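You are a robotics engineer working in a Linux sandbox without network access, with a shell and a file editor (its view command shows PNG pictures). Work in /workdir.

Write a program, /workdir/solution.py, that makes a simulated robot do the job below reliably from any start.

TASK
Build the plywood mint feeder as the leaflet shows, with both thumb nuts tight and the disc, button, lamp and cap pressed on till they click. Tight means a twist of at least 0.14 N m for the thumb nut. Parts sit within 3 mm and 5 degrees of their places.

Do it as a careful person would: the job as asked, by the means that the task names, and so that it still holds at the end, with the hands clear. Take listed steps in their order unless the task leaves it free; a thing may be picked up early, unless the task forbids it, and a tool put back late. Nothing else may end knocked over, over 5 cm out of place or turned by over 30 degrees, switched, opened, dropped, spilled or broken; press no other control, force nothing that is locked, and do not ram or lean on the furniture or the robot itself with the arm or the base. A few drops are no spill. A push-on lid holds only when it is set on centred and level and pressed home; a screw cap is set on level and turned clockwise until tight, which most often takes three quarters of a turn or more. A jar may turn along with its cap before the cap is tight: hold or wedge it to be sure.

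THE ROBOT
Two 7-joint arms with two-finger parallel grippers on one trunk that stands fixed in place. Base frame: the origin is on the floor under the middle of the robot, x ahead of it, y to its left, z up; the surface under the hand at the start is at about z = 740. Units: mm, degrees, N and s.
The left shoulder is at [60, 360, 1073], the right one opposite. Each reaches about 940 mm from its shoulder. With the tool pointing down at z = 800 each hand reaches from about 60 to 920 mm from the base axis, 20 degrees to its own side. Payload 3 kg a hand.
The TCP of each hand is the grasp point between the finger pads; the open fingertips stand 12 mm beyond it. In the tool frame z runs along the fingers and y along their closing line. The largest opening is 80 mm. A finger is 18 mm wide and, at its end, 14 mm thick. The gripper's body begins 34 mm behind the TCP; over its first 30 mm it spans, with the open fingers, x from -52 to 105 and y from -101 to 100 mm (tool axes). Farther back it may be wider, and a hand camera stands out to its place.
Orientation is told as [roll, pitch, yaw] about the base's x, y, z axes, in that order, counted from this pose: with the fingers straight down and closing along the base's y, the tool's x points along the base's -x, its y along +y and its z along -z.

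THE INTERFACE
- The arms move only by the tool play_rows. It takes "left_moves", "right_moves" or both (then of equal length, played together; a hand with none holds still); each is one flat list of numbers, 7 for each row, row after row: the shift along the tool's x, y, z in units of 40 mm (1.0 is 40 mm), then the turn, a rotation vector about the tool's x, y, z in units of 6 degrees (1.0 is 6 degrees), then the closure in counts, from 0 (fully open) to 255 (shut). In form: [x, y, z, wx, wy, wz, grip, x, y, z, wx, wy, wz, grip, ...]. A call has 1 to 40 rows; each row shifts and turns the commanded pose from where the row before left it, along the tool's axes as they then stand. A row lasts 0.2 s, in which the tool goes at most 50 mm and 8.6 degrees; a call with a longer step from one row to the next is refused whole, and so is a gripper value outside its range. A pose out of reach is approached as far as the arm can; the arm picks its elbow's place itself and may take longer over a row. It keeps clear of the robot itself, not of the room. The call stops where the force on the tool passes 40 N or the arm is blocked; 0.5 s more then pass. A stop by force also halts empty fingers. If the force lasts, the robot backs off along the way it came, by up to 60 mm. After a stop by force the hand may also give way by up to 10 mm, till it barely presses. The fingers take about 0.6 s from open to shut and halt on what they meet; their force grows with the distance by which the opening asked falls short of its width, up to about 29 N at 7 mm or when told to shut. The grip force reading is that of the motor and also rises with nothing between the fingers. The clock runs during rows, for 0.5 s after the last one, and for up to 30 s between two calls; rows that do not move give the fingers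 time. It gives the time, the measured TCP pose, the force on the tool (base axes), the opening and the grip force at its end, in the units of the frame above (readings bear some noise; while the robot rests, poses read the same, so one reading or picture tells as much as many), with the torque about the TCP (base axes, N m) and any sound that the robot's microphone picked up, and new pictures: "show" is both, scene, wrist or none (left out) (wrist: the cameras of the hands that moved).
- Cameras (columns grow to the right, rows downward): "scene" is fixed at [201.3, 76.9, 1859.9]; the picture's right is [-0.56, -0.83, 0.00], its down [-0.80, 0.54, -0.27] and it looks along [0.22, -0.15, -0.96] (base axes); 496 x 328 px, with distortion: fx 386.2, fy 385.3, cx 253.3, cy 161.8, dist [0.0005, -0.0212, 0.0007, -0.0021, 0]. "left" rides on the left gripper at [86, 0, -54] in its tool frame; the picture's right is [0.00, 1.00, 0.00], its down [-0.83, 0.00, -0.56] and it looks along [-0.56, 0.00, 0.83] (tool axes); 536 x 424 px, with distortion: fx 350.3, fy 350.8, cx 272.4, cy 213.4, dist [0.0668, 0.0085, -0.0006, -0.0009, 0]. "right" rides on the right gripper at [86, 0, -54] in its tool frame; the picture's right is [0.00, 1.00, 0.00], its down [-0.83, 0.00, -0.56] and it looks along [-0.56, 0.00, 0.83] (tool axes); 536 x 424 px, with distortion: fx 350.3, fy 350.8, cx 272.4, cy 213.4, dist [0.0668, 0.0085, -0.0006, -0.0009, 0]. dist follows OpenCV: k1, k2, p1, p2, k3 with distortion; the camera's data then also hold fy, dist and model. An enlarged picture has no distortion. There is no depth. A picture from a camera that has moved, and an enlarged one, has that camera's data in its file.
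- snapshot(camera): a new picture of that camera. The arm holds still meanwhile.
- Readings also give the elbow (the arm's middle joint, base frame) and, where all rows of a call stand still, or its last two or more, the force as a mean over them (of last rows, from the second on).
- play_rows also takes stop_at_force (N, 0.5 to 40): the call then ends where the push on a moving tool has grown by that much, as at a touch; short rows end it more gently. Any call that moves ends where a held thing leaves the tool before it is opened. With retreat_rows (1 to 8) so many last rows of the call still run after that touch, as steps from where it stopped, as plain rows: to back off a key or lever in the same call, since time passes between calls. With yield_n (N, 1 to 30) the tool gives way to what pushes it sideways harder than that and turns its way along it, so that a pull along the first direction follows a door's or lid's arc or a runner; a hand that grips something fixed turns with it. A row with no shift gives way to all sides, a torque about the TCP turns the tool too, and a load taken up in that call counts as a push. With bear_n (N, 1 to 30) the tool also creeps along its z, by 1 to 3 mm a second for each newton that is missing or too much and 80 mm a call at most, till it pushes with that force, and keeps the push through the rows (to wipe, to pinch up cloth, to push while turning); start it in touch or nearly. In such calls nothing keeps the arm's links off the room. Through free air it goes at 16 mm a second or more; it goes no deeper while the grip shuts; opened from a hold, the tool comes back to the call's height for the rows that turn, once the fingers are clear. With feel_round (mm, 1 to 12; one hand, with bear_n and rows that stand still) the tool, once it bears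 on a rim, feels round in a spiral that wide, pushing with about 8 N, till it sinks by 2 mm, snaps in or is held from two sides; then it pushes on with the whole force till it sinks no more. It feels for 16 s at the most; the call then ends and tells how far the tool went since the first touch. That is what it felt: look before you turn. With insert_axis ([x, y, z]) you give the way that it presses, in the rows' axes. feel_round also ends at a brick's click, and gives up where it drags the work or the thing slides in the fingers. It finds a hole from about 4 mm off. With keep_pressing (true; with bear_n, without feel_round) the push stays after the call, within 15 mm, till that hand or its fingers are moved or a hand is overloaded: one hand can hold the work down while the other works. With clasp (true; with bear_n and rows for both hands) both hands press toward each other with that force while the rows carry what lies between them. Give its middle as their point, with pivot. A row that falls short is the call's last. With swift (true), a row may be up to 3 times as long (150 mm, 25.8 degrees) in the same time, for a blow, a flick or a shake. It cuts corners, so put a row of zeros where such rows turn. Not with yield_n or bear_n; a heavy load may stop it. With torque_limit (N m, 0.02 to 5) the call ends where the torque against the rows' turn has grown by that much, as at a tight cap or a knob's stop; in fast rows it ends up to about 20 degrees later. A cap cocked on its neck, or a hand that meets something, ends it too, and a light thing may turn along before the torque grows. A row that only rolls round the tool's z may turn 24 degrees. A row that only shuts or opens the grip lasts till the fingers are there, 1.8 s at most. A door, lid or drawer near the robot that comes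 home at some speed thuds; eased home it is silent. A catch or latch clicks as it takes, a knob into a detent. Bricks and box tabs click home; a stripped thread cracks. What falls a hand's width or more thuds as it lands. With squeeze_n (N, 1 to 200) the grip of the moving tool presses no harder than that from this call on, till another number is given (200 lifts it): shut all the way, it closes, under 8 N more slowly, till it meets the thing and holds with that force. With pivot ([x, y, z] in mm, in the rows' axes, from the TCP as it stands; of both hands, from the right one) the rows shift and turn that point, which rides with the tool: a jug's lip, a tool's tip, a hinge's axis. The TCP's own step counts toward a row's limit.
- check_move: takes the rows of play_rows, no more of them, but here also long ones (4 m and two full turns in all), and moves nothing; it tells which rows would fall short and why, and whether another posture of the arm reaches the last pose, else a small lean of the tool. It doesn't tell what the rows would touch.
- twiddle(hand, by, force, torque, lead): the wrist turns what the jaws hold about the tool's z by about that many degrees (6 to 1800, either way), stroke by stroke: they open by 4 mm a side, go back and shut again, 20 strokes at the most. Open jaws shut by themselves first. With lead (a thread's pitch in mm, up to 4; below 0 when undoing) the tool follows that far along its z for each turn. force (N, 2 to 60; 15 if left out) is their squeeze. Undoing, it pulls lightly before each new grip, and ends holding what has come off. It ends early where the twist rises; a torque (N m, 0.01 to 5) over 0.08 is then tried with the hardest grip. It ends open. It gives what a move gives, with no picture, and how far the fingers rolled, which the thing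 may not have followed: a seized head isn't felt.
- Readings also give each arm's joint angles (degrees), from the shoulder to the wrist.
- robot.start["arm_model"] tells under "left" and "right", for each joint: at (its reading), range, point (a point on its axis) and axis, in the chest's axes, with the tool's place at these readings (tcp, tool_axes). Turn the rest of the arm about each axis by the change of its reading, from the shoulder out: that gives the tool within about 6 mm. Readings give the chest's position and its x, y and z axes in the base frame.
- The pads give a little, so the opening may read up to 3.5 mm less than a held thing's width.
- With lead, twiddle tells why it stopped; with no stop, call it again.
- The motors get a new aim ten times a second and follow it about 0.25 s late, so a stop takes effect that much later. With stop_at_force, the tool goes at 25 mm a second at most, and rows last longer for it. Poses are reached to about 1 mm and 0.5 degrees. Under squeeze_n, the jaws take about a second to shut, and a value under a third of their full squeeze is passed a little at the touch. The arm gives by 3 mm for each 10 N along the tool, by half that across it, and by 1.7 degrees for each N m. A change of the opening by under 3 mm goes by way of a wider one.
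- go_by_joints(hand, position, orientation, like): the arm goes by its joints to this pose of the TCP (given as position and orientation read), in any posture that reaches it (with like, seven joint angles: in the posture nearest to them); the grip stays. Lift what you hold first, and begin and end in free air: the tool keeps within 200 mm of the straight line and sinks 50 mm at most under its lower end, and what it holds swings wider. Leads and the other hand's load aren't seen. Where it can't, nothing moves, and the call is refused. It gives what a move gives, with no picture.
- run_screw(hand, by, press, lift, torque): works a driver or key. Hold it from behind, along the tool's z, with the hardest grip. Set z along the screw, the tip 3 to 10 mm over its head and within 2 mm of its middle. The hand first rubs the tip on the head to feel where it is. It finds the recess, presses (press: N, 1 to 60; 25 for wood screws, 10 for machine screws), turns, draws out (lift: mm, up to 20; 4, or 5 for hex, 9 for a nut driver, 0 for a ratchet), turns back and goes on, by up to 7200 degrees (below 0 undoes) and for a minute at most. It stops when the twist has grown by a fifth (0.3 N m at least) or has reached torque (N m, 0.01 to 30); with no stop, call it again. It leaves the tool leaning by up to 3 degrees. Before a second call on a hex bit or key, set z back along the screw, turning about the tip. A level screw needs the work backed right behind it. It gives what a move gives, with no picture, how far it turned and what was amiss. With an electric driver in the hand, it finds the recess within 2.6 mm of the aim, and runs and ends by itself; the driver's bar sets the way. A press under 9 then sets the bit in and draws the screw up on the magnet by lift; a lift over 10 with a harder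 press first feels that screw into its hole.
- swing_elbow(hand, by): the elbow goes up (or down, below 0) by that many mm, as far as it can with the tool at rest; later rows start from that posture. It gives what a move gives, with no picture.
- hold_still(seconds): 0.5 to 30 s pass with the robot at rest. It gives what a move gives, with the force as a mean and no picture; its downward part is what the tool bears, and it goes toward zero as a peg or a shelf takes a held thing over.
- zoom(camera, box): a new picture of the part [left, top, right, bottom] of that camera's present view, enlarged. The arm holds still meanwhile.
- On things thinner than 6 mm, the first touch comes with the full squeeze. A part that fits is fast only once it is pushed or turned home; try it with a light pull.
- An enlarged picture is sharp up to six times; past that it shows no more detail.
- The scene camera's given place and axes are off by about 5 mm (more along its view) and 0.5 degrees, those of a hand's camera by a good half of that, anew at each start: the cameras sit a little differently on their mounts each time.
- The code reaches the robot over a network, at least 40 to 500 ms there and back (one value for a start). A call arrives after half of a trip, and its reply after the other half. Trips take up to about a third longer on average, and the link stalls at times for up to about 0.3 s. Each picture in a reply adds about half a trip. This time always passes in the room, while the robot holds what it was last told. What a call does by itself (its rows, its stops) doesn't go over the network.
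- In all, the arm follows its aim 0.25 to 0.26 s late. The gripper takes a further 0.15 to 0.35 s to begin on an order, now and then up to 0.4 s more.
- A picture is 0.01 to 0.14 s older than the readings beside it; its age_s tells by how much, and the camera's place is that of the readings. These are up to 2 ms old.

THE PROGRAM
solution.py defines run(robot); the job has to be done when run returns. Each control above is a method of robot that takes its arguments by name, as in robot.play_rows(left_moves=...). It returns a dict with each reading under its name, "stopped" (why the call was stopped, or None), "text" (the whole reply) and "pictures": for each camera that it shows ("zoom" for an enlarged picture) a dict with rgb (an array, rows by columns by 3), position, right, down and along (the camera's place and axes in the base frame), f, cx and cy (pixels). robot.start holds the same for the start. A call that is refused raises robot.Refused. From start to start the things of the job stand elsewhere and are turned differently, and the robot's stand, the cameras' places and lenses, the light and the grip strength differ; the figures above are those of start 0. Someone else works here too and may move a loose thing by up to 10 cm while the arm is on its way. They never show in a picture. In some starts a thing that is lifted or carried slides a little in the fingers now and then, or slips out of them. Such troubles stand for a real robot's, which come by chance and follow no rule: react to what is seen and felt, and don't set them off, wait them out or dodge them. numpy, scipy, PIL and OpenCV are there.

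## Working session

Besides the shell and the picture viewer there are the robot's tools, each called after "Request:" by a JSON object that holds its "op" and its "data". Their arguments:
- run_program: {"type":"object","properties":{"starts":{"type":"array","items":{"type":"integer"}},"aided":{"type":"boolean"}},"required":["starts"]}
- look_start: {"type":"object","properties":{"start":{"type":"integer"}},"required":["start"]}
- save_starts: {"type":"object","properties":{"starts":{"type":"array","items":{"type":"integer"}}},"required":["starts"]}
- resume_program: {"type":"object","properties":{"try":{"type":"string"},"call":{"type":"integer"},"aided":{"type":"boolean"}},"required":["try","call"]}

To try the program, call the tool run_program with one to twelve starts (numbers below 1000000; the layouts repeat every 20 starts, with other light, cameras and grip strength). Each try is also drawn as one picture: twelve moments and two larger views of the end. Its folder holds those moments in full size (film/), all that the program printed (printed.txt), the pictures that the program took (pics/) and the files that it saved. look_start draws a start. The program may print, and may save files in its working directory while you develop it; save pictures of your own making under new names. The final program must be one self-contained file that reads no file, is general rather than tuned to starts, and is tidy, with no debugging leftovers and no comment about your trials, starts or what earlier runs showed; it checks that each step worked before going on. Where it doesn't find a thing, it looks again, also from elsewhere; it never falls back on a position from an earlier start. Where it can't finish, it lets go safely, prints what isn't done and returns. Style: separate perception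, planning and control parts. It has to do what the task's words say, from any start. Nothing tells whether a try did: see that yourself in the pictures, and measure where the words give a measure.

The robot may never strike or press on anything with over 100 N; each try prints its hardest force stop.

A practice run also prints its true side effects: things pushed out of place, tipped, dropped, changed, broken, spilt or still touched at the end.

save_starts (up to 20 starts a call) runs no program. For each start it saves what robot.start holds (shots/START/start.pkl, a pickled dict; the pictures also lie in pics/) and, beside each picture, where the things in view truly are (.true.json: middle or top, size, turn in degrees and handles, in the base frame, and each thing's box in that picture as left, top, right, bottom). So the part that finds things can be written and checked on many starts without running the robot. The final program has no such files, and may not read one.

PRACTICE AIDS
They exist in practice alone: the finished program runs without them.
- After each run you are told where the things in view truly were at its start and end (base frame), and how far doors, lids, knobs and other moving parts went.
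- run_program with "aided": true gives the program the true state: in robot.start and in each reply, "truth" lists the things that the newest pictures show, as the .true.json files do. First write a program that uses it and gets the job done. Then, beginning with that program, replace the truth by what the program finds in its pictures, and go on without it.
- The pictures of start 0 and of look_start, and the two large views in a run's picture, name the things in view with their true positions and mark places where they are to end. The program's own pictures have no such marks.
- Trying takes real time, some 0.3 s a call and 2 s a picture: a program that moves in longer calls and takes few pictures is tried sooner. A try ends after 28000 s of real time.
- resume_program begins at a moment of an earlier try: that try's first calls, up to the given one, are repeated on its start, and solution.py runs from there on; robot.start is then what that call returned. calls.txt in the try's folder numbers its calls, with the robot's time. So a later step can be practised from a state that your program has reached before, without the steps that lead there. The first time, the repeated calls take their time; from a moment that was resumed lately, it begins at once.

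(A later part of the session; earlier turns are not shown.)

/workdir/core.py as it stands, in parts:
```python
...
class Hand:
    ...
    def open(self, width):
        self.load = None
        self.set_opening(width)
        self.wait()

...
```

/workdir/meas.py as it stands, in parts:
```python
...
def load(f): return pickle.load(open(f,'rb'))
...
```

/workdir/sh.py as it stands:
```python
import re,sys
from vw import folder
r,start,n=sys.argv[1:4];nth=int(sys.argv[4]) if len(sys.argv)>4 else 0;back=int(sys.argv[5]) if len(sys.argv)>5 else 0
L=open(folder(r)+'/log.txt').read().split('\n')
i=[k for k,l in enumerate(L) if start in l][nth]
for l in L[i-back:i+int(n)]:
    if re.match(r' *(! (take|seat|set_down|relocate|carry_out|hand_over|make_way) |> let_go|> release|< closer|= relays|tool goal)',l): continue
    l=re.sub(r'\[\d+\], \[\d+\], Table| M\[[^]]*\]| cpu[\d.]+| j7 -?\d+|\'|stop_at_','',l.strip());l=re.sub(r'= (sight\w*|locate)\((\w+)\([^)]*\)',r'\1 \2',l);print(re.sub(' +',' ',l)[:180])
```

```bash
cd /workdir && python3 sh.py 29_126 'blocked' 6 0 32; python3 - <<'E'
import pickle,numpy as np
np.set_printoptions(precision=0,suppress=True,linewidth=200)
m,P=pickle.load(open('runs/029_start126/post.pkl','rb'))
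for n,s,T,j,e in P:
    if 235<n<290 and s=='right': print(n,T[:3,3],(100*T[:3,2]),j,e)
E
```

```text
> insert((455.0 -112.7 820.1 y-79.1 t0.0), 18.00, [2], True, None)
#240 536s R3 [ 453.3 -114.7 877.7] F[ 0.9 0.9 -0.2] w15.1 {force: 4}
#241 538s R1 [ 455.4 -112.9 876.4] F[ 0.9 0.4 -0.1] w15.1 {force: 4}
#242 539s R1 [ 454.8 -113.1 877.8] F[-0.2 0.3 0.1] w15.1 {force: 4}
#243 542s R14 [ 454.9 -111.9 856.9] F[ 0.6 -0.1 -1.4] w15.1 {force: 4} TOUCH snap heard: snap
< insert True
#244 544s R1 [ 455. -112. 856.9] F[ 0. -0.1 0.5] w23.1
#245 546s R6 [ 455. -113.1 917.5] F[ 0.4 -0.1 0.2] w23.1
= sight_feeder(view67, 0.50) -> True deck(463.1 -36.6 831.7 y-78.9 t0.0) 
sight_fitted button, view67) -> True (455.4 -112.5 819.8 y-78.7 t0.0) 
> attempt(step:lamp)
> make_way([1], step:lamp)
= relocations(Scene, lamp(593.3 -346.3 748.2 y69.8 t85.0), step:lamp, [29]) -> [487] 
= relocations(Scene, lamp(593.3 -346.3 748.2 y69.8 t85.0), step:lamp, [29]) -> [487] 
> relocate(way[lamp right w20 gap32 room8.0 c8.6 lean30 (600.0 -520.0 740.0 y0.0 t0.0)])
> take(way[lamp right w20 gap32 room8.0 c8.6 lean30 (600.0 -520.0 740.0 y0.0 t0.0)])
#248 557s R29 [ 614.5 -355.4 817.4] F[-0.3 -0.3 0.2] w32.0
sight lamp, view68, 110) -> True (593.5 -346.5 748.2 y70.6 t85.0) 
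> grasp(lamp(593.5 -346.5 748.2 y70.6 t85.0), Grip, 740.00)
#250 560s R3 [ 616.1 -354.7 776.4] F[-0.3 -0.2 -0.6] w32.0 {force: 4}
#251 563s R11 [ 616.1 -354. 757. ] F[-0.6 -0.8 0. ] w32.0 {force: 5}
#252 564s R1 [ 616.1 -354. 757.1] F[0.1 0.2 0.1] w18.1
#253 566s R3 [ 615.6 -354.6 786.3] F[-0.7 -0.4 -0.1] w18.1 {force: 12}
> set_down(right, (600.0 -520.0 740.0 y0.0 t0.0))
#254 572s R24 [ 599. -514.4 819.7] F[-0.6 -0.4 -0.8] w18.1
sight_held lamp, view69, False) -> 0.78 (598.6 -520.5 795.3 y0.1 t0.6) 
> insert((600.0 -520.0 740.0 y0.0 t0.0), 12, [1])
#256 575s R3 [ 599. -514.2 779.5] F[-1.2 0.6 0.2] w18.1 {force: 4}
#257 576s R1 [ 600.9 -512.9 778.1] F[-0.1 0.7 0. ] w18.1 {force: 4}
#258 577s R1 [ 601.1 -514.2 779.1] F[1. 0. 0.5] w18.1 {force: 4}
#259 580s R11 [ 602.5 -514. 787.9] F[ 0.5 -0.8 0.3] w18.1 {force: 4} STOP stopped in row 6 (right hand): the arm was blocked (forearm on something outside); the commanded pose is n
! insert Setback stopped in row 6 (right hand): the arm was blocked (forearm on something outside); the commanded pose is now the measured one
! attempt Setback stopped in row 6 (right hand): the arm was blocked (forearm on something outside); the commanded pose is now the measured one
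236 [ 613. -166.  806.] [  -0.    0. -100.] [ 37.  32. -17. 118.  18.  32. -14.] [ 264. -239. 1298.]
237 [ 455. -113.  911.] [  -0.    0. -100.] [ 51.   2. -19. 144.   1.  35.  20.] [ 135. -311. 1385.]
240 [ 453. -114.  878.] [  -1.    2. -100.] [ 50.   6. -18. 144.   6.  30.  16.] [ 152. -288. 1375.]
241 [ 455. -113.  877.] [  -1.    2. -100.] [ 50.   7. -18. 144.   6.  30.  16.] [ 156. -287. 1378.]
242 [ 455. -113.  878.] [  -0.    2. -100.] [ 50.   6. -18. 144.   6.  29.  16.] [ 152. -290. 1379.]
243 [ 455. -112.  857.] [  -1.    3. -100.] [ 54.  10. -21. 144.  11.  26.  12.] [ 160. -269. 1370.]
244 [ 455. -112.  857.] [  -1.    3. -100.] [ 54.  10. -21. 144.  11.  26.  12.] [ 160. -269. 1370.]
245 [ 455. -113.  918.] [  -1.    3. -100.] [ 54.   1. -22. 144.   3.  35.  18.] [ 131. -313. 1388.]
248 [ 615. -355.  817.] [-47.  17. -87.] [  15.   40.  -20.  100.   22.   73. -175.] [ 322. -322. 1265.]
250 [ 616. -354.  776.] [-47.  17. -87.] [  14.   45.  -18.   98.   22.   70. -176.] [ 336. -320. 1244.]
251 [ 616. -354.  757.] [-47.  17. -87.] [  13.   47.  -17.   97.   22.   69. -177.] [ 343. -321. 1233.]
252 [ 616. -354.  757.] [-47.  17. -87.] [  13.   47.  -17.   97.   22.   69. -177.] [ 343. -321. 1233.]
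253 [ 616. -354.  786.] [-47.  17. -87.] [  13.   43.  -17.   99.   21.   71. -176.] [ 333. -319. 1248.]
254 [ 599. -514.  820.] [  0. -82. -57.] [ 66.  77. -66. 125.  27.  29. -96.] [ 255. -101. 1110.]
256 [ 599. -514.  780.] [ -0. -82. -57.] [ 64.  81. -62. 122.  29.  28. -94.] [ 260. -102. 1084.]
257 [ 601. -513.  778.] [  0. -83. -56.] [ 65.  82. -62. 122.  29.  29. -93.] [ 261. -103. 1081.]
258 [ 601. -514.  779.] [ -0. -82. -57.] [ 64.  81. -62. 122.  29.  29. -94.] [ 265. -108. 1082.]
259 [ 603. -514.  788.] [  0. -82. -57.] [ 65.  80. -63. 122.  28.  29. -94.] [ 263. -105. 1090.]
260 [ 616. -353.  813.] [-47.  16. -87.] [  13.   40.  -17.  100.   20.   72. -175.] [ 324. -326. 1265.]
262 [ 616. -355.  771.] [-47.  17. -87.] [  12.   44.  -15.   99.   21.   69. -176.] [ 332. -327. 1242.]
263 [ 616. -354.  772.] [-48.  17. -86.] [  11.   45.  -15.   98.   21.   70. -175.] [ 337. -323. 1243.]
264 [ 616. -354.  757.] [-48.  17. -86.] [  12.   47.  -16.   97.   22.   69. -176.] [ 340. -324. 1231.]
265 [ 615. -354.  757.] [-48.  17. -86.] [  12.   47.  -16.   97.   22.   69. -176.] [ 340. -324. 1231.]
266 [ 616. -354.  817.] [-48.  17. -86.] [  12.   40.  -17.   99.   20.   73. -174.] [ 320. -326. 1267.]
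268 [ 617. -355.  818.] [-48.  17. -86.] [  12.   40.  -17.   99.   20.   74. -174.] [ 320. -326. 1267.]
270 [ 614. -354.  777.] [-47.  16. -87.] [  13.   44.  -17.   99.   21.   70. -176.] [ 334. -325. 1246.]
271 [ 614. -355.  776.] [-47.  17. -87.] [  12.   44.  -16.   99.   21.   69. -176.] [ 336. -322. 1245.]
272 [ 615. -355.  757.] [-47.  17. -87.] [  12.   46.  -16.   98.   22.   68. -176.] [ 345. -326. 1234.]
273 [ 615. -355.  757.] [-47.  17. -87.] [  12.   46.  -16.   98.   22.   68. -177.] [ 344. -324. 1232.]
274 [ 615. -355.  787.] [-47.  17. -87.] [  12.   43.  -16.   99.   20.   70. -176.] [ 331. -329. 1252.]
275 [ 606. -483.  802.] [-17.  54. -83.] [ 21.  51. -48. 103.  61.  82.  16.] [ 343. -320. 1229.]
276 [ 595. -522.  819.] [ 71.  41. -57.] [ 18.  36. -45. 131. 116.  64.  36.] [ 298. -340. 1296.]
278 [ 595. -522.  780.] [ 72.  41. -56.] [ 16.  42. -42. 129. 121.  68.  32.] [ 323. -342. 1265.]
279 [ 595. -523.  779.] [ 72.  42. -56.] [ 16.  43. -42. 129. 120.  68.  33.] [ 325. -342. 1265.]
280 [ 594. -524.  767.] [ 72.  42. -56.] [ 14.  44. -40. 128. 121.  69.  32.] [ 331. -345. 1254.]
281 [ 595. -523.  767.] [ 72.  42. -56.] [ 14.  44. -40. 128. 121.  69.  32.] [ 332. -343. 1253.]
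282 [ 595. -523.  767.] [ 72.  42. -56.] [ 14.  44. -40. 128. 121.  69.  32.] [ 332. -343. 1253.]
283 [ 594. -523.  826.] [ 72.  42. -56.] [ 17.  34. -44. 132. 115.  64.  35.] [ 296. -346. 1301.]
285 [ 600. -520.  833.] [   0.    0. -100.] [ 24.  32. -40. 123.  34.  37. -70.] [ 285. -318. 1308.]
287 [ 601. -518.  789.] [   0.    0. -100.] [ 21.  38. -35. 121.  40.  33. -72.] [ 310. -315. 1283.]
288 [ 600. -519.  789.] [   0.    0. -100.] [ 21.  38. -35. 121.  40.  33. -72.] [ 309. -318. 1282.]
289 [ 600. -520.  775.] [   0.    0. -100.] [ 20.  40. -34. 120.  41.  32. -73.] [ 316. -317. 1273.]
```

```bash
cd /workdir && python3 sh.py 29_129 'has left the right' 90 0 22; cat src/e_scene.py
```

```text
> insert((540.0 -490.0 740.0 y0.0 t0.0), 12, [1])
#197 462s R3 [ 539.7 -500.1 782.9] F[-0.2 -0.7 0.6] w53.1 {force: 4}
#198 464s R1 [ 540.5 -498.6 782.7] F[ 0.3 0. -1.5] w53.1 {force: 4}
#199 466s R10 [ 541.2 -498.8 769.8] F[ 0. -0.3 -1.4] w53.1 {force: 4} TOUCH
#200 468s R7 [ 541.3 -498. 769.7] F[-0.2 -0.6 -0.6] w53.1 {force: 6} TOUCH
< insert True
#201 470s R1 [ 541.3 -498. 769.6] F[ 0.1 -0.1 -0.1] w60.8
#202 472s R6 [ 540.7 -497.9 830.9] F[ 0.2 0.9 -0.2] w60.8
> attempt(step:servo)
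> take(way[servo right w20 gap32 room8.0 c4.1 lean0 (528.5 26.6 793.0 y-94.3 t0.0)])
#204 481s R40 [ 539.5 -490.8 873.7] F[-0.4 0.3 1. ] w31.2
#205 484s R8 [ 539.7 -488.5 842. ] F[-0.9 0.5 -0.1] w31.2
sight servo, view57, 110) -> True (541.2 -488.5 740.0 y0.2 t0.0) 
> grasp(servo(541.2 -488.5 740.0 y0.2 t0.0), Grip, 740.00)
#207 487s R3 [ 539.7 -488.2 809.2] F[0.4 0.3 0.3] w31.2 {force: 4}
#208 488s R1 [ 542. -488.3 808.2] F[-0.4 -0.2 0.7] w31.2 {force: 4}
#209 492s R14 [ 542.1 -489.4 782.9] F[ 1.3 -0.1 -0.2] w31.2 {force: 5}
#210 493s R1 [ 542.3 -489.2 782.9] F[-0.1 0.4 0.1] w19.3
#211 495s R3 [ 542.6 -489.1 812.8] F[ 0.3 -0.8 -0.2] w19.3 {force: 12}
> seat(right, step:servo, 0.00)
#212 500s R21 [528.5 25.5 890.1] F[ 0.2 -0.4 -0.9] w9.8
! attempt Setback the servo has left the right hand
#213 502s R1 [528.4 25.4 889.9] F[-0.5 -0.2 -0.2] w31.9
#214 504s R6 [529.2 25.7 950.8] F[ 0.6 -0.4 -0.2] w31.9
> seek(servo(541.2 -488.5 740.0 y0.2 t0.0), [531.65 -76.03 760. ])
> closer([531.65 -76.03 760. ], 400)
#215 507s R8 [ 525.9 -111.3 1068.4] F[-0.5 0.4 0.1] w80.2
= find(servo, , [531.65 -76.03 760. ], 300) -> Finding servo(0.0 0.0 0.0 y0.0 t0.0) match 0.00
= glimpse(servo(541.2 -488.5 740.0 y0.2 t0.0), [view58], [531.65 -76.03 760. ]) -> [] 
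> look_round(servo(541.2 -488.5 740.0 y0.2 t0.0), [528.51 26.65 821. ])
#217 512s R17 [511.4 32.9 960.6] F[ 0.5 -0.4 -0.4] w80.2
#219 518s R17 [530. 33.2 963.9] F[-0.2 -0.5 -0.6] w80.2
#221 522s R17 [547.2 26.7 963.2] F[-0.7 -1. 0. ] w80.2
= sight_feeder(view59, 0.70) -> True base(527.9 27.3 739.9 y-94.3 t0.0) 
= find(servo, , [528.51 26.65 821. ], 60) -> Finding servo(0.0 0.0 0.0 y0.0 t0.0) match 0.00
= find_fallen(servo, , [528.51 26.65 821. ], 60, [15]) -> Finding servo(0.0 0.0 0.0 y0.0 t0.0) match 0.00 edges 0.00
locate servo, [3], [528.51 26.65 821. ], 0.00) -> False (541.2 -488.5 740.0 y0.2 t0.0) 
< look_round False
> survey(servo)
> find_feeder()
> closer([527.92 27.26 750.87], 330, None)
#223 529s R5 [545.3 27.5 990.7] F[ 0.2 0.5 -0.1] w80.2
= sight_feeder(view62, 0.70) -> True base(528.5 27.6 740.0 y-94.2 t0.0) 
= seek_feeder([view62]) -> True base(528.5 27.6 740.0 y-94.2 t0.0) 
#225 537s R29 [ 340.8 -639.9 1048.5] F[-0.2 0. 0. ] w80.2
#226 542s L24 [ 662.2 89.6 1069.1] F[ 0.3 0.2 -0.5] w79.8 R24 [ 661.4 -467.8 1069.7] F[ 0. -0.2 -0.6] w80.2 {show: wrist}
#227 546s L9 [ 662.7 279. 1069.7] F[0.1 0.7 0.2] w79.8 R9 [ 661.5 -281. 1068.5] F[-0.5 0.7 0.2] w80.2 {show: wrist}
#228 549s L9 [ 660.2 470.4 1068.5] F[-0.8 -0.4 -0.2] w79.8 R9 [ 661.2 -91.3 1068.3] F[-0.1 -0.4 -0.5] w80.2 {show: wrist}
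#229 552s L12 [ 412.5 470.2 1056.3] F[ 0.3 -0.7 -0.1] w79.8 R12 [ 414. -89.8 1058.3] F[ 0. -0.6 -0.2] w80.2 {show: wrist}
#230 556s L9 [ 410.2 278.9 1057.2] F[ 0.1 -1.4 -0.4] w79.8 R9 [ 409.6 -280.9 1055.4] F[-0.5 -0.5 0.2] w80.2 {show: wrist}
#231 559s L9 [ 410.6 91.2 1057.5] F[-1.1 0.4 0.3] w79.8 R9 [ 410.4 -470.1 1057.2] F[-0.1 -1.2 -0.3] w80.2 {show: wrist}
= find(servo, ) -> Finding servo(0.0 0.0 0.0 y0.0 t0.0) match 0.00
= take_stock([12], method) -> None
leaflet(756.4 59.3 740.4 y-5.8 t0.0)
base(528.5 27.6 740.0 y-94.2 t0.0)
deck riser(434.6 -239.6 740.0 y-90.0 t0.0)
holder(584.8 -214.5 740.0 y0.0 t0.0)
wall(524.7 -22.5 743.8 y-94.1 t0.0)
wall(531.8 77.1 744.1 y-94.2 t0.0)
wall rack(419.6 201.0 740.0 y-90.4 t0.0)
plate riser(382.1 10.0 740.0 y90.2 t0.0)
plate(528.6 27.0 813.7 y-94.2 t0.0)
plate riser(509.9 355.2 740.0 y-89.9 t0.0)
brace(582.5 22.8 801.7 y85.6 t0.0)
brace(474.4 30.8 801.6 y85.5 t0.0)
brace rack(409.2 354.9 740.0 y90.1 t0.0)
board(562.1 25.4 757.1 y-94.3 t0.0)
board riser(536.2 194.9 740.0 y-87.2 t0.0)
dish(493.8 40.0 747.4 y115.8 t0.0)
battery(533.8 105.7 747.3 y-94.2 t0.0)
deck(434.7 -239.6 762.0 y-90.0 t0.0)
disc(631.9 213.6 740.0 y-90.1 t0.0)
tube(648.9 -87.0 740.0 y-38.5 t0.0)
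bridge(381.8 10.1 756.0 y0.1 t0.0)
cap(679.8 -224.4 740.0 y-154.7 t0.0)
lamp(653.6 -324.5 740.0 y-122.5 t0.0)
button(383.8 -99.6 740.0 y164.8 t0.0)
nut(454.8 -118.1 740.0 y-129.1 t0.0)
nut(721.1 -277.5 740.0 y-45.8 t0.0)
spacer(424.7 -11.0 740.0 y-3.7 t0.0)
spacer(419.1 -429.2 740.0 y150.3 t0.0)
missing [servo]
> find_feeder()
> closer([528.51 27.56 751.02], 330, None)
#232 564s R8 [ 340.3 -639. 1047.9] F[ 1.1 -0.4 1.1] w80.2
#233 567s L7 [511.8 26.4 989.9] F[-0.6 0. 0.1] w79.8
= sight_feeder(view75, 0.70) -> True base(528.0 27.5 740.0 y-94.3 t0.0) 
= seek_feeder([view75]) -> True base(528.0 27.5 740.0 y-94.3 t0.0) 
#235 573s L22 [ 340.4 640.1 1048.6] F[ 1.2 -0.5 -0.8] w79.8
#236 578s L23 [634.6 90. 970.2] F[-0.5 0.6 -0.4] w79.8 R23 [ 635.5 -470.5 972.5] F[ 0.3 -0.1 -1.5] w80.2 {show: wrist}
#237 581s L8 [635.8 215.3 971.7] F[ 0.5 -0.7 0.3] w79.8 R8 [ 635.3 -344.8 971.4] F[ 0. -0.2 -0.3] w80.2 {show: wrist}
#238 584s L8 [634.2 344.5 971.8] F[0.2 0.3 0. ] w79.8 R8 [ 633.9 -215.9 971.3] F[-0.2 -0.1 -0.3] w80.2 {show: wrist}
#239 587s L8 [636.6 472.1 971.3] F[ 0.4 -0.5 0.7] w79.8 R8 [635.8 -88.6 970.9] F[ 0.2 -0.2 -0.1] w80.2 {show: wrist}
#240 590s L8 [517. 469. 951.4] F[-0.6 0.2 1. ] w79.8 R8 [517.8 -90.2 950.8] F[ 0. 0. -0.2] w80.2 {show: wrist}
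#241 593s L8 [515.6 343.2 948.1] F[-0.4 0.3 -0.8] w79.8 R8 [ 516.6 -217.1 949.6] F[0.7 0. 0.4] w80.2 {show: wrist}
#242 596s L8 [517.4 216.8 951.8] F[ 0.8 -0.5 0.8] w79.8 R8 [ 517.3 -345.1 951.1] F[-0.2 -0.5 0. ] w80.2 {show: wrist}
#243 599s L8 [517.8 89.1 951.1] F[-0.3 0.4 0.4] w79.8 R8 [ 515.7 -469.5 949.5] F[-0.3 -0.6 0.9] w80.2 {show: wrist}
#244 602s L8 [382.5 90.9 948. ] F[-0.6 -0.7 0.1] w79.8 R8 [ 383.9 -469. 945.7] F[ 0.7 -0.5 0.9] w80.2 {show: wrist}
#245 605s L8 [379.3 216. 946.3] F[-0.1 0. 0. ] w79.8 R8 [ 380.7 -343.1 947.4] F[-0.2 0.4 -0.2] w80.2 {show: wrist}
#246 608s L8 [380.8 345.2 947.4] F[-0.3 -0.4 1.1] w79.8 R8 [ 380.3 -216. 947.6] F[-0.2 1.2 0.3] w80.2 {show: wrist}
#247 611s L8 [382.5 469.2 947.3] F[ 0.2 -0.1 -0.4] w79.8 R8 [381. -90.6 947. ] F[-1. 0.6 0.6] w80.2 {show: wrist}
= find(servo, ) -> Finding servo(0.0 0.0 0.0 y0.0 t0.0) match 0.00
= take_stock([24], method) -> None
leaflet(756.4 59.3 740.4 y-5.8 t0.0)


# ======================================================================================
# Perception: what is known of the table
# ======================================================================================

SURE = 0.5
PLAUSIBLE = 0.28
LENIENT = 0.8


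class Scene:
    """The fixtures, the loose parts and the feeder as far as it is built."""

    def __init__(self, table):
        self.table = table
        self.things = []
        self.seats = {}
        self.stood = set()

    def of(self, kind):
        return [thing for thing in self.things if thing.kind == kind]

    def without(self, *things):
        return [thing for thing in self.things if thing not in things]

    def loose(self, kind=None):
        kinds = [kind] if kind else [step.kind for step in STEPS]
        return [thing for thing in self.without(*self.seats) if thing.kind in kinds]

    def fitted(self, kind):
        return next((part for part in self.seats if part.kind == kind), None)

    def missing(self):
        return [kind for kind, count in KIT.items() if len(self.of(kind)) < count]

    @property
    def due(self):
        """The first step of the leaflet whose seat is empty, or None once the feeder is built."""
        return next(iter(self.steps_left()), None)

    def steps_left(self):
        return [step for step in STEPS if all(norm((T - step.seat)[:3, 3]) > 0.1 for T in self.seats.values())]

    @property
    def reference(self):
        """The part of the feeder that shows best from above."""
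        return self.fitted("deck") or self.fitted("base")

    def goal(self, step, turn=0):
        """Where the part of a step belongs; its mate locates it once that is fitted."""
        mate = self.fitted(step.mate) or self.reference
        return mate.T @ inv(self.seats[mate]) @ step.seat @ pose(yaw=turn)

    def level(self, part, T):
        """A fitted part's pose with the height and the level that its seat gives it."""
        return pose(*T[:2, 3], self.table.height + self.seats[part][2, 3], yaw_of(T))

    def move_feeder(self, T):
        change = T @ inv(self.reference.T)
        for part in self.seats:
            part.T = change @ part.T

    def sight_feeder(self, view, least):
        """Corrects the feeder's pose, and that of each part that locates another, if it shows well enough."""
        parts = [self.reference]
        if self.fitted("plate") and not self.fitted("servo"):
            parts += [part for part in self.seats if part.kind in ("wall", "brace", "plate")]
        seen = joined(parts)
        seen.T = self.level(self.reference, seen.T)
        if fit(seen, [view], self.without(*parts), (1.5, 1.5, 0.3, 0, 0, 1)) < least:
            return False
        self.move_feeder(seen.T)
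        for kind in {step.mate for step in STEPS if not self.fitted(step.kind)} - {"base", "deck"}:
            mate = self.fitted(kind)
            seen = mate and Thing(kind, mate.T)
            if mate and fit(seen, [view], self.without(mate), (0.6, 0.6, 0, 0, 0, 0.4)) > SURE:
                mate.T = seen.T
        return True

    def seek_feeder(self, views):
        """Finds the feeder again after it has been moved."""
        if any(self.sight_feeder(view, 0.7) for view in views):
            return True
        old, world = self.reference.T, self.without(*self.seats)
        evidence = [Evidence(view, world, self.table) for view in views]
        height = self.level(self.reference, old)[2, 3]
        found = find(self.reference.kind, evidence, world, self.table, old[:2, 3], 160, height)
        if not found.gain > 0:
            return False
        self.move_feeder(found.thing.T @ pose(yaw=180 * (abs(yaw_of(inv(old) @ found.thing.T)) > 90)))
        if any(self.sight_feeder(view, SURE) for view in views):
            return True
        self.move_feeder(old)
        return False

    def sight(self, part, view, reach):
        """Corrects a loose part's pose if it shows where it was, or within some reach of there."""
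        world = self.without(part)
        evidence = [Evidence(view, world, self.table)]
        best = Finding(Thing(part.kind, part.T)).refine(evidence, world, self.table)
        if best.edges < SURE:
            other = find(part.kind, evidence, world, self.table, part.middle, reach)
            best = other if other.merit > 1.3 * best.merit else best
        if best.edges < SURE and best.match < PLAUSIBLE:
            return False
        part.T = best.thing.T
        return True

    def over_seat(self, part):
        """Poses at which a part that is due might have come to rest if it fell over its seat."""
        step = self.due
        shifts = itertools.product((0, 12, 12j, -12, -12j), np.linspace(2, step.entry + 3, 2 + step.entry // 15))
        return [shifted(self.goal(step), (aside.real, aside.imag, z)) for aside, z in shifts if part.kind == step.kind]

    def locate(self, part, views, near, leniency):
        """Looks for a part that may lie in any way, in views from several sides; tells whether it is found."""
        world = self.without(part)
        evidence = [Evidence(view, world, self.table, leniency) for view in views]
        guesses = [T for T in self.over_seat(part) if norm(T[:2, 3] - near[:2]) < 60]
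        found = find_fallen(part.kind, evidence, world, self.table, near, 60, guesses)
        sure = found.match > (SURE if leniency else PLAUSIBLE)
        part.T = found.thing.T if sure else part.T
        return sure

    def glimpse(self, part, views, near):
        """About where a part shows plainly in these views, in a list that is empty if it does not."""
        world = self.without(part)
        found = find(part.kind, [Evidence(view, world, self.table) for view in views], world, self.table, near, 300)
        return [found.thing.middle] if found.match > PLAUSIBLE / 2 else []

    def oddities(self, part, views, near):
        """A few places at which these views show something unexplained that might be a part."""
        world, places = self.without(part), []
        evidence = [Evidence(view, world, self.table, LENIENT) for view in views]
        for thing in rough_poses(part.kind, evidence, world, self.table, near, 400):
            if all(norm((thing.middle - place)[:2]) > 50 for place in places):
                places.append(thing.middle)
        return places[:3]

    def sight_held(self, part, view, doubtful):
        """Corrects the pose of a part in the hand, which may have slid, and tells how well it shows."""
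        best, expected = 0.0, part.T
        for slid, spread in ((0, (1.2, 0.4, 0.15, 0.5, 0.6, 1)), (2, (1.2, 0.4, 4, 0.5, 3, 1)),
                             (10, (1.2, 0.4, 3, 0.5, 3, 1)), (0, (4, 0.5, 5, 1.5, 8, 3))):
            if best < (0.9 if doubtful or slid == 10 and part.T[2, 3] < expected[2, 3] - 4 else 0.78):
                seen = Thing(part.kind, shifted(expected, -slid * UP))
                quality = fit(seen, [view], self.without(part), spread, view.tool)
                if quality > best + (0.03 if slid == 10 and part.T[2, 3] < expected[2, 3] - 4 else 0.1):
                    best, part.T = quality, seen.T
        return best

    def sight_fitted(self, part, view):
        """Whether a part that has just been fitted shows within the tolerance of its place."""
        seen = Thing(part.kind, part.T)
        quality = fit(seen, [view], self.without(part), (1, 1, 1, 1, 1, 1))
        off = untwist(inv(part.T) @ seen.T)
        part.T = self.level(part, seen.T if quality > SURE else part.T)
        return quality > 0.4 and norm(off[:3]) < 3 and norm(off[3:]) < 4

    def mark_bumps(self, tool, width):
        """Notes that something unknown lies under one of the fingertips."""
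        self.things += [Thing("bump", tool @ pose(0, sign * (width / 2 + 7), 12)) for sign in (-1, 1)]

    def forget_bumps(self):
        self.things = self.without(*self.of("bump"))

    def sketch(self, views):
        """Finds the largest things roughly, as far as cameras allow that are not yet calibrated."""
        evidence = [Evidence(view, [], self.table) for view in views]
        for kind in ("leaflet", "base", "deck"):
            found = find(kind, evidence, self.things, self.table)
            if found.gain > 0:
                self.add(found.thing, evidence)

    def take_stock(self, views, closer):
        """Checks the loose parts against new views and looks for all that is missing.

        For a doubtful finding it asks closer(point) for one more view.
        """
        before = self.loose()
        self.things = self.without(*before)
        evidence = [Evidence(view, self.things, self.table) for view in views]
        for part in sorted(before, key=lambda part: -part.bulk):
            if Finding(part).refine(evidence, self.things, self.table).match > PLAUSIBLE:
                self.add(part, evidence)
        for kind, count in KIT.items():
            for _ in range(count - len(self.of(kind))):
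                found = find(kind, evidence, self.things, self.table)
                looked = []
                while kind not in FURNITURE and 0 < found.match < SURE and len(looked) < 3:
                    if any(norm(found.thing.middle - point) < 30 for point in looked):
                        break
                    looked.append(found.thing.middle)
                    evidence += [Evidence(view, self.things, self.table) for view in closer(looked[-1])]
                    found = find(kind, evidence, self.things, self.table)
                if found.match > PLAUSIBLE:
                    self.add(found.thing, evidence)

    def add(self, thing, evidence):
        """Takes in a thing together with the stand that goes with it."""
        self.things.append(thing)
        if thing.kind == "base":
            self.seats[thing] = np.eye(4)
        for e in evidence:
            e.add(thing)
        if thing.kind in STANDS and thing.kind not in self.stood:
            for stand in self.stands(thing, evidence):
                self.add(stand, evidence)

    def stands(self, part, evidence):
        """The rack or riser that goes with a part, in a list that is empty if that is not known yet."""
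        name, turn = RISERS.get(part.kind, (part.kind + " rack", 0))
        height = self.table.height
        raised = [other for other in self.of(part.kind) if abs(other.T[2, 3] - height - STANDS[part.kind]) < 2]
        if name in FURNITURE:
            self.stood.add(part.kind)
            found = find(name, evidence, self.things, self.table, part.middle, 30 if raised else np.inf)
            if found.match > PLAUSIBLE:
                return [found.thing]
        if len(raised) < KIT[part.kind]:
            return []
        self.stood.add(part.kind)
        stand = Thing(name, pose(*np.mean([other.T[:2, 3] for other in raised], 0), height, yaw_of(part.T) + turn))
        if part.kind not in RISERS:
            Finding(stand).refine(evidence, self.things, self.table)
            for other in raised:
                Finding(other).refine(evidence, [stand, *self.without(other)], self.table)
        return [stand]
```

```bash
cd /workdir && python3 vw.py 29_129:58,59,60,61,62,57:plate && cat src/d_search.py
```

```text
# ======================================================================================
# Perception: finding things by colour and shape
# ======================================================================================


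def likeness(seen, expected, latitude=1.0):
    """From 0 to 1, how well colours match those expected, with allowance for light and shade."""
    power = np.einsum("...i,...i", expected, expected)
    product = np.einsum("...i,...i", seen, expected)
    light = np.maximum(product / power, 0.05)
    hue = (np.einsum("...i,...i", seen, seen) - product ** 2 / power) / (4 + 0.05 * light * np.sqrt(power)) ** 2
    return 1 / (1 + (hue / (2.5 * latitude) + (np.log(light) / 0.5) ** 2) ** 2)


def balance(camera, views):
    """Sets a camera's gains so that the commonest colour, which is the table's, reads as in the models."""
    pixels = np.vstack([view.smooth[::6, ::6].reshape(-1, 3) for view in views]) + 0.1
    commonest = max(pixels[::len(pixels) // 60], key=lambda colour: likeness(pixels, colour).sum())
    typical = np.median(pixels[likeness(pixels, commonest) > 0.5], axis=0)
    camera.gain = np.float32(ALBEDO[MATERIAL["table"]] / typical)


class Table:
    """The height and the outline of the table, and the patches of it that were seen bare."""

    CELL = 5.0

    def __init__(self, views, height):
        self.height = height
        x, y = np.meshgrid(np.arange(0, 1200, self.CELL), np.arange(-1000, 1000, self.CELL), indexing="ij")
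        self.cells = np.stack([x, y, np.full(x.shape, height)], -1)
        bare = np.zeros(x.shape, bool)
        for view in views:
            pixels = view.project(self.cells)
            bare |= view.inside(pixels) & (likeness(view.colours(pixels), ALBEDO[MATERIAL["table"]]) > 0.7)
        _, labels = cv2.connectedComponents(cv2.erode(np.uint8(bare), np.ones((3, 3))))
        largest = labels == np.bincount(labels[labels > 0]).argmax()
        self.sides = ConvexHull(self.cells[largest][:, :2]).equations - [0, 0, 1.5 * self.CELL]
        self.space = cv2.distanceTransform(np.uint8(bare), cv2.DIST_L2, 5) * self.CELL

    def holds(self, points, margin=0.0):
        return (points[:, :2] @ self.sides[:, :2].T + self.sides[:, 2]).max(1) < -margin


class Evidence:
    """A view at half size, and how far the things known so far explain it.

    Leniency, from 0 to 1, is how far a pixel that nothing explains speaks for a thing of another colour.
    """

    # How far a pixel of any colour counts as explained: beyond the table, on print or a rim, and through a hole.
    BEYOND, BLURRED, THROUGH = 0.6, 0.8, 0.93

    def __init__(self, view, things, table, leniency=0.0):
        self.view, self.leniency = view, leniency
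        self.size = (view.size + 1) // 2
        self.pixels = 2.0 * np.stack(np.meshgrid(*map(np.arange, self.size)), -1).reshape(-1, 2)
        everywhere = np.arange(len(self.pixels))
        self.depth, self.material, self.colour, owner = view.render(self.pixels, things)
        self.usable = ~self.grown(self.material == MATERIAL["hand"], 7)
        beyond = ~table.holds(self.meet(everywhere, table.height), 3) & (owner < 0)
        self.excused = np.select([beyond, self.material == MATERIAL["paper"]], [self.BEYOND, self.BLURRED])
        for k, thing in enumerate(things):
            if thing.kind in STANDS:
                self.excused[self.outline(thing) & (owner != k)] = self.THROUGH
        seen = (view.smooth[::2, ::2] * view.camera.gain).reshape(-1, 3)
        light = (seen.sum(1) / self.colour.sum(1))[self.usable & ~beyond]
        self.seen = seen / np.float32(np.median(light) if len(light) else 1)
        self.known = np.zeros(len(self.pixels), np.float32)
        self.explain(everywhere)

    def grown(self, mask, by):
        return cv2.dilate(np.uint8(mask).reshape(self.size[::-1]), np.ones((by, by))).ravel() > 0

    def meet(self, index, height):
        """Where the rays of some pixels come down to a height."""
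        rays, eye = self.view.rays(self.pixels[index]), self.view.T[:3, 3]
        return eye + rays * ((height - eye[2]) / np.minimum(rays[:, 2], -0.05))[:, None]

    def outline(self, thing):
        corners = np.int32(np.clip(self.view.project(thing.cloud) / 2 + 0.5, -9999, 9999))
        return cv2.fillConvexPoly(np.zeros(self.size[::-1], np.uint8), cv2.convexHull(corners), 1).ravel() > 0

    def explain(self, index):
        """Rates from 0 to 1 how well the models account for the colours of some pixels."""
        seen, colour = self.seen[index], self.colour[index]
        beside = np.take(self.colour, index + np.outer([1, -1], [1, self.size[0]]).reshape(4, 1), 0, mode="clip")
        doubtful = (abs(beside - colour).sum(2) > 60).any(0)
        doubtful |= (self.material[index] == MATERIAL["shade"]) & (seen.sum(1) < 150)
        latitude = np.where(self.material[index] == MATERIAL["table"], 0.3, 1)
        shadow = likeness(seen, 0.65 * colour, latitude) * np.where(self.material[index] == MATERIAL["grey"], 0.6, 0.9)
        excused = np.maximum(self.excused[index], np.where(doubtful, self.BLURRED, 0.25))
        self.known[index] = np.max([likeness(seen, colour, latitude), shadow, excused], axis=0)

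    def cover(self, thing):
        """The pixels that a thing would cover, with its depth, material and colour there."""
        index = np.flatnonzero(self.grown(self.outline(thing), 3))
        depth, material, colour, owner = self.view.render(self.pixels[index], [thing])
        nearer = (owner == 0) & (depth < self.depth[index]) & self.usable[index]
        return index[nearer], depth[nearer], material[nearer], colour[nearer]

    def gain(self, thing):
        """By how many pixels a thing would explain the view better, and how many it would cover.

        Wood on wood tells nothing and is left out.
        """
        index, _, material, colour = self.cover(thing)
        like = np.maximum(likeness(self.seen[index], colour), self.leniency * (1 - self.known[index]))
        telling = (material != MATERIAL["wood"]) | (self.material[index] != material)
        telling |= likeness(self.colour[index], colour) < 0.8
        return np.array([(like - self.known[index])[telling].sum(), telling.sum()])

    def add(self, thing):
        index, depth, material, colour = self.cover(thing)
        outline = self.outline(thing)
        self.excused[outline & (thing.kind in STANDS)] = self.THROUGH
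        self.depth[index], self.material[index], self.colour[index] = depth, material, colour
        if thing.kind in KIT:
            self.excused[index] = self.BLURRED * (material == MATERIAL["paper"])
        self.explain(np.flatnonzero(self.grown(outline, 5)))


class Figure:
    """Coloured points that stand for a kind of thing.

    Given a way in which it rests, the figure has its lowest point at height 0; else it has its middle there.
    """

    def __init__(self, kind, rest=None):
        free = rest is None
        thing = Thing(kind, np.eye(4) if free else rest)
        cloud, middle = thing.cloud, thing.middle
        self.kind, self.bulk = kind, thing.bulk
        self.T = shifted(thing.T, -np.r_[middle[:2], middle[2] if free else cloud[:, 2].min()])
        self.radius = norm(np.ptp(cloud, axis=0)[:2 + free]) / 2
        samples = []
        for solid in thing.solids:
            points, normals, side = solid.surface(max(np.sqrt(len(cloud)) / 6, 2.5))
            T = self.T @ solid.at
            material = np.where(side, MATERIAL[solid.side], MATERIAL[solid.face])
            samples.append(np.c_[apply(T, points), normals @ T[:3, :3].T, solid.areas(side), material])
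        samples = np.vstack(samples)
        outside = samples[:, :3] + 0.4 * samples[:, 3:6]
        hidden = np.any([solid.holds(apply(inv(self.T @ solid.at), outside)) for solid in thing.solids], axis=0)
        samples = np.float32(np.random.default_rng(0).permutation(samples[~hidden & (free | (samples[:, 5] > -0.3))]))
        self.points, self.normals, self.areas = samples[:, :3], samples[:, 3:6], samples[:, 6]
        self.materials = samples[:, 7].astype(int)
        self.colours = shaded(self.materials, self.normals[:, 2])

    def score(self, positions, turns, evidence, count):
        """For each position and rotation, how much better the figure would explain the views."""
        points, normals, areas = self.points[:count], self.normals[:count], self.areas[:count]
        turns = np.float32(turns.as_matrix())
        colours = shaded(self.materials[:count], turns[:, 2] @ normals.T)
        gain, covered = np.zeros((2, len(positions)))
        for e in evidence:
            view, T = e.view, np.float32(e.view.T)
            margin = -self.radius * view.focus[0] / norm(positions - T[:3, 3], axis=1)
            rows = np.flatnonzero(view.inside(view.project(positions), margin[:, None]))
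            if not len(rows):
                continue
            to_view = turns[rows].transpose(0, 2, 1) @ T[:3, :3]
            local = points @ to_view + np.float32(apply(inv(T), positions[rows]))[:, None]
            depth = np.maximum(local[..., 2], 20)
            u, v = (np.rint((local[..., k] / depth * view.focus[k] + view.centre[k]) / 2).astype(int) for k in (0, 1))
            inside = (u >= 0) & (u < e.size[0]) & (v >= 0) & (v < e.size[1])
            index = (v * e.size[0] + u) * inside
            size = np.maximum(-np.einsum("...i,...i", normals @ to_view, local), 0) * areas / depth ** 3
            size *= (inside & e.usable[index] & (depth < e.depth[index] + 3)) * view.focus[0] ** 2 / 4
            known = e.known[index]
            leniency = max(self.kind == "leaflet", e.leniency)
            like = np.maximum(likeness(e.seen[index], colours[rows]), leniency * (1 - known))
            gain[rows] += (size * (like - known)).sum(1)
            covered[rows] += size.sum(1)
        scale = self.areas.sum() / areas.sum()
        return gain * scale / np.sqrt(covered * scale + self.bulk / 8)

    def rate(self, places, evidence, count):
        """The scores of rows of x, y, z and yaw."""
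        return self.score(places[:, :3], Rotation.from_euler("z", places[:, 3:], degrees=True), evidence, count)

    def seeds(self, e, heights, chance):
        """Places that put a point of the figure on an unexplained pixel of its colour."""
        weight = self.areas * (0.3 + np.maximum(self.normals[:, 2], 0))
        _, patch = cv2.connectedComponents(np.uint8((e.known < 0.5) & e.usable).reshape(e.size[::-1]))
        patch = patch.ravel()
        share = (patch > 0) / np.sqrt(np.bincount(patch)[patch] + self.bulk / 8) + 1e-12
        index = chance.choice(len(patch), min(20 * np.count_nonzero(patch), 20000), p=share / share.sum())
        point = chance.choice(len(weight), len(index), p=weight / weight.sum())
        match = (likeness(e.seen[index], self.colours[point]) > 0.7) | (chance.random(len(index)) < e.leniency / 4)
        index, offset = index[match], self.points[point[match]]
        z, yaw = chance.choice(heights, len(index)), chance.uniform(-180, 180, len(index))
        turned = (offset[:, 0] + 1j * offset[:, 1]) * np.exp(1j * np.radians(yaw))
        return np.c_[e.meet(index, z + offset[:, 2])[:, :2] - np.c_[turned.real, turned.imag], z, yaw]

    def search(self, evidence, heights, allowed):
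        """The best few places of the figure among those allowed, as pairs of a score and a thing."""
        chance = np.random.default_rng(0)
        places = np.vstack([self.seeds(e, heights, chance) for e in evidence])
        places = chance.permutation(places[allowed(places)])[:2500]
        scores = self.rate(places, evidence, 60) if len(places) else np.zeros(1)
        wander = np.array([3 + self.radius / 12, 3 + self.radius / 12, 0, 6 + 300 / self.radius])
        found = []
        wanted = 8 if self.radius < 20 else 5
        for _ in range(9 + wanted):
            least = 0.3 * max((score for score, _ in found), default=0)
            if scores.max() <= least or sum(score > least for score, _ in found) >= wanted:
                break
            best = places[scores.argmax()]
            apart = norm(places[:, :3] - best[:3], axis=1) / (8 + self.radius / 4)
            apart += abs(wrap(places[:, 3] - best[3])) / 150
            share = 1.0
            while share > 0.15:
                tries = best + np.vstack([np.zeros(4), share * wander * chance.normal(size=(40, 4))])
                merit = self.rate(tries, evidence, 1200 if self.radius > 150 else 250)
                share *= 0.95 if merit.max() > max(merit[0], 0) * 1.01 + 0.1 else 0.55
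                best, score = tries[merit.argmax()], max(merit.max(), 0)
            thing = Thing(self.kind, pose(*best) @ self.T)
            if self.radius < 50:
                gain, covered = sum(e.gain(thing) for e in evidence)
                score = max(gain, 0) / np.sqrt(covered + self.bulk / 8)
            scores[apart < (1 if score else 2.2)] = -np.inf
            found += [(score, thing)] if score else []
        return found

    def climb(self, thing, evidence, floor):
        """The best pose, turned any way and not below a floor, that small steps from that of a thing lead to."""
        chance = np.random.default_rng(0)
        T = thing.T @ inv(self.T)
        position, turn = T[:3, 3], Rotation.from_matrix(T[:3, :3])
        wander = np.repeat([2 + self.radius / 20, 4 + 200 / self.radius], 3)
        share = 1.0
        while share > 0.12:
            steps = np.vstack([np.zeros(6), share * wander * chance.normal(size=(70, 6))])
            positions, turns = position + steps[:, :3], Rotation.from_rotvec(steps[:, 3:], degrees=True) * turn
            positions[:, 2] = np.maximum(positions[:, 2], floor - (turns.as_matrix()[:, 2] @ self.points.T).min(1))
            merit = self.score(positions, turns, evidence, 500)
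            share *= 0.97 if merit.max() > max(merit[0], 0) * 1.005 + 0.05 else 0.6
            position, turn = positions[merit.argmax()], turns[merit.argmax()]
        return Thing(self.kind, frame(position, turn.as_matrix()) @ self.T)

    def turned_about(self, point, evidence):
        """The thing with its middle at a point, in the few unlike ways in which it best fits there."""
        turns = Rotation.random(1500, random_state=0)
        scores = self.score(np.tile(point, (len(turns), 1)), turns, evidence, 150)
        found = []
        for k in np.argsort(-scores)[:60]:
            thing = Thing(self.kind, frame(point, turns[k].as_matrix()) @ self.T)
            if len(found) < 4 and all(angle_between(thing, other) > 45 for other in found):
                found.append(thing)
        return found


def angle_between(a, b):
    """By how much two poses of a thing are turned against each other, as far as that shows."""
    if a.kind in ROUND:
        return np.degrees(np.arccos(np.clip(a.T[:3, 2] @ b.T[:3, 2], -1, 1)))
    turns = (0, 180) if a.kind in TWO_FOLD else (0,)
    return min(norm(untwist(inv(a.T) @ b.T @ pose(yaw=turn))[3:]) for turn in turns)


def plainest(thing):
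    """Of the poses that leave a thing looking the same, one with its top up and, if it is round, its x level."""
    T = thing.T
    if thing.kind in REVERSIBLE and T[2, 2] < 0:
        T = T @ pose(z=REVERSIBLE[thing.kind], roll=180)
    if thing.kind in ROUND:
        T = T @ pose(yaw=-np.degrees(np.arctan2(T[2, 0], T[2, 1])))
    return T


def same_pose(a, b):
    """Whether two poses of a thing are so alike that one edge fit serves for both."""
    return angle_between(a, b) < 25 and norm(a.T[:3, 3] - b.T[:3, 3]) < 4 + a.radius / 6


def floors(kind, upright, table):
    """The heights at which a thing rests on the table or on its stand."""
    if not upright or kind not in STANDS:
        return table.height + np.zeros(1)
    return table.height + np.array([0, STANDS[kind]] if kind in RISERS else [STANDS[kind]])


class Finding:
    """A pose of a thing; its merit ranks it among others, and its match, up to 1, tells how sure it is."""

    def __init__(self, thing, score=0.0):
        self.thing = thing
        self.odds = 1.0 if thing.upright else 0.75 if thing.T[2, 2] > -0.5 else 0.45
        self.merit, self.match, self.gain, self.edges = score * self.odds, 0.0, 0.0, 0.0

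    def refine(self, evidence, world, table, free=False):
        """Fits the thing to the edges in the views that show most of it; unless free, it keeps its rest."""
        thing = self.thing
        views = [e.view for e in sorted(evidence, key=lambda e: -(e.outline(thing) & e.usable).sum())[:3]]
        loose, turn = 1.5 + thing.radius / 50, 1.5 + 100 / thing.radius
        levels = floors(thing.kind, thing.upright, table)
        if free:
            fit(thing, views, world, (loose, loose, loose, 1.5 * turn, 1.5 * turn, 1.5 * turn),
                frame(thing.middle, np.eye(3)))
            thing.T = plainest(thing)
        elif len(levels) > 1 and len(views) > 1 and thing.T[2, 3] < levels[1] + 1 and tilt_of(thing.T) < 0.1:
            fit(thing, views, world, (loose, loose, 8, 0, 0, turn))
            thing.T[2, 3] = levels[abs(levels - thing.T[2, 3]).argmin()]
        self.edges = fit(thing, views, world, (loose, loose, 0, 0, 0, turn))
        self.gain, covered = sum(e.gain(thing) for e in evidence)
        covered += thing.bulk / 8
        self.merit = self.gain / np.sqrt(covered) * (0.1 + self.edges) ** 2 * self.odds
        self.match = self.edges * np.sqrt(np.clip(4 * self.gain / covered, 0, 1))
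        return self

    def rival(self, evidence):
        """The likeliest pose among those that are merely turned on the spot."""
        middle = pose(*self.thing.middle)
        turned = [Thing(self.thing.kind, middle @ pose(yaw=turn) @ inv(middle) @ self.thing.T)
                  for turn in (range(15, 360, 15) if self.thing.kind == "disc" else [180])]
        return Finding(max(turned, key=lambda thing: sum(e.gain(thing)[0] for e in evidence)))


def search(kind, evidence, world, table, near, reach, height):
    """The likeliest poses of a thing that rests on the table, on its stand, on a known thing or at a given height."""
    tops = {round(thing.T[2, 3] + solid.high) for thing in world if tilt_of(thing.T) < 3
            for solid in thing.solids if solid.at[2, 2] == 1} if kind not in FURNITURE and not height else ()
    ground = cKDTree(np.vstack([np.zeros((1, 3))] + [thing.cloud for thing in world]))
    found = []
    for k, rest in enumerate(rests(kind)):
        levels = [height] if height else floors(kind, k == 0, table)

        def allowed(places):
            borne = np.isin(places[:, 2], levels) | (ground.query(places[:, :3], distance_upper_bound=4)[0] < 4)
            return borne & (norm(places[:, :2] - near[:2], axis=1) < reach) & table.holds(places)

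        figure, own = Figure(kind, rest), []
        heights = levels if k == 0 and kind in RACKED else np.r_[np.repeat(levels, 1 + len(tops) // 6), list(tops)]
        for score, thing in sorted(figure.search(evidence, heights, allowed), key=lambda pair: -pair[0]):
            if not any(same_pose(thing, other.thing) for other in own):
                own.append(Finding(thing, score * 0.9 ** len(own)))
        found += own
    return sorted(found, key=lambda finding: -finding.merit)


def find(kind, evidence, world, table, near=np.zeros(2), reach=np.inf, height=None):
    """The best supported finding of a thing of this kind; one without a match if there is none."""
    found = search(kind, evidence, world, table, near, reach, height)
    if not found:
        return Finding(Thing(kind, np.eye(4)))
    share, count = (0.5, 3) if found[0].thing.radius > 50 else (0.4, 8)
    short = [finding for finding in found if finding.merit >= share * found[0].merit][:count]
    best = max((finding.refine(evidence, world, table) for finding in short), key=lambda finding: finding.merit)
    if kind not in TWO_FOLD and not (kind in ROUND and abs(best.thing.T[2, 2]) > 0.9):
        best = max(best, best.rival(evidence).refine(evidence, world, table), key=lambda finding: finding.gain)
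    return best


def rough_poses(kind, evidence, world, table, near, reach):
    """Where a thing might rest at any height up to that of the things round it, the likeliest first."""
    ground = np.vstack([[(*near[:2], table.height)], *(thing.cloud for thing in world if thing.kind != "leaflet")])
    top = ground[norm(ground[:, :2] - near[:2], axis=1) < reach + Thing(kind, np.eye(4)).radius, 2].max()

    def allowed(places):
        return (norm(places[:, :2] - near[:2], axis=1) < reach) & table.holds(places)

    found = [pair for rest in rests(kind)
             for pair in Figure(kind, rest).search(evidence, np.arange(table.height, top + 8, 4), allowed)]
    return [thing for _, thing in sorted(found, key=lambda pair: -pair[0])]


def find_fallen(kind, evidence, world, table, near, reach, guesses):
    """The best supported finding of a thing that may also lean on others or lie near one of some guessed poses."""
    def rated(thing):
        gain, covered = sum(e.gain(thing) for e in evidence)
        return Finding(thing, gain / np.sqrt(covered + thing.bulk / 8))

    plain = find(kind, evidence, world, table, near, reach)
    starts = rough_poses(kind, evidence, world, table, near, reach)[:6] + [plain.thing] * int(plain.gain > 0)
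    figure = Figure(kind)
    found = [rated(figure.climb(thing, evidence, table.height)) for thing in starts]
    for best in sorted(found, key=lambda finding: -finding.merit)[:1]:
        found += [rated(figure.climb(thing, evidence, table.height))
                  for thing in figure.turned_about(best.thing.middle, evidence)]
    short = []
    for finding in sorted(found, key=lambda finding: -finding.merit):
        if len(short) < 5 and not any(same_pose(finding.thing, other.thing) for other in short):
            short.append(finding)
    guessed = [Thing(kind, T) for T in guesses]
    guessed.sort(key=lambda thing: -fit(thing, [e.view for e in evidence], world, (5, 5, 4, 4, 4, 6)))
    short += map(Finding, guessed[:2])
    best = max((finding.refine(evidence, world, table, True) for finding in short),
               key=lambda finding: finding.merit, default=plain)
    return best if best.merit > 1.25 * plain.merit else plain
```

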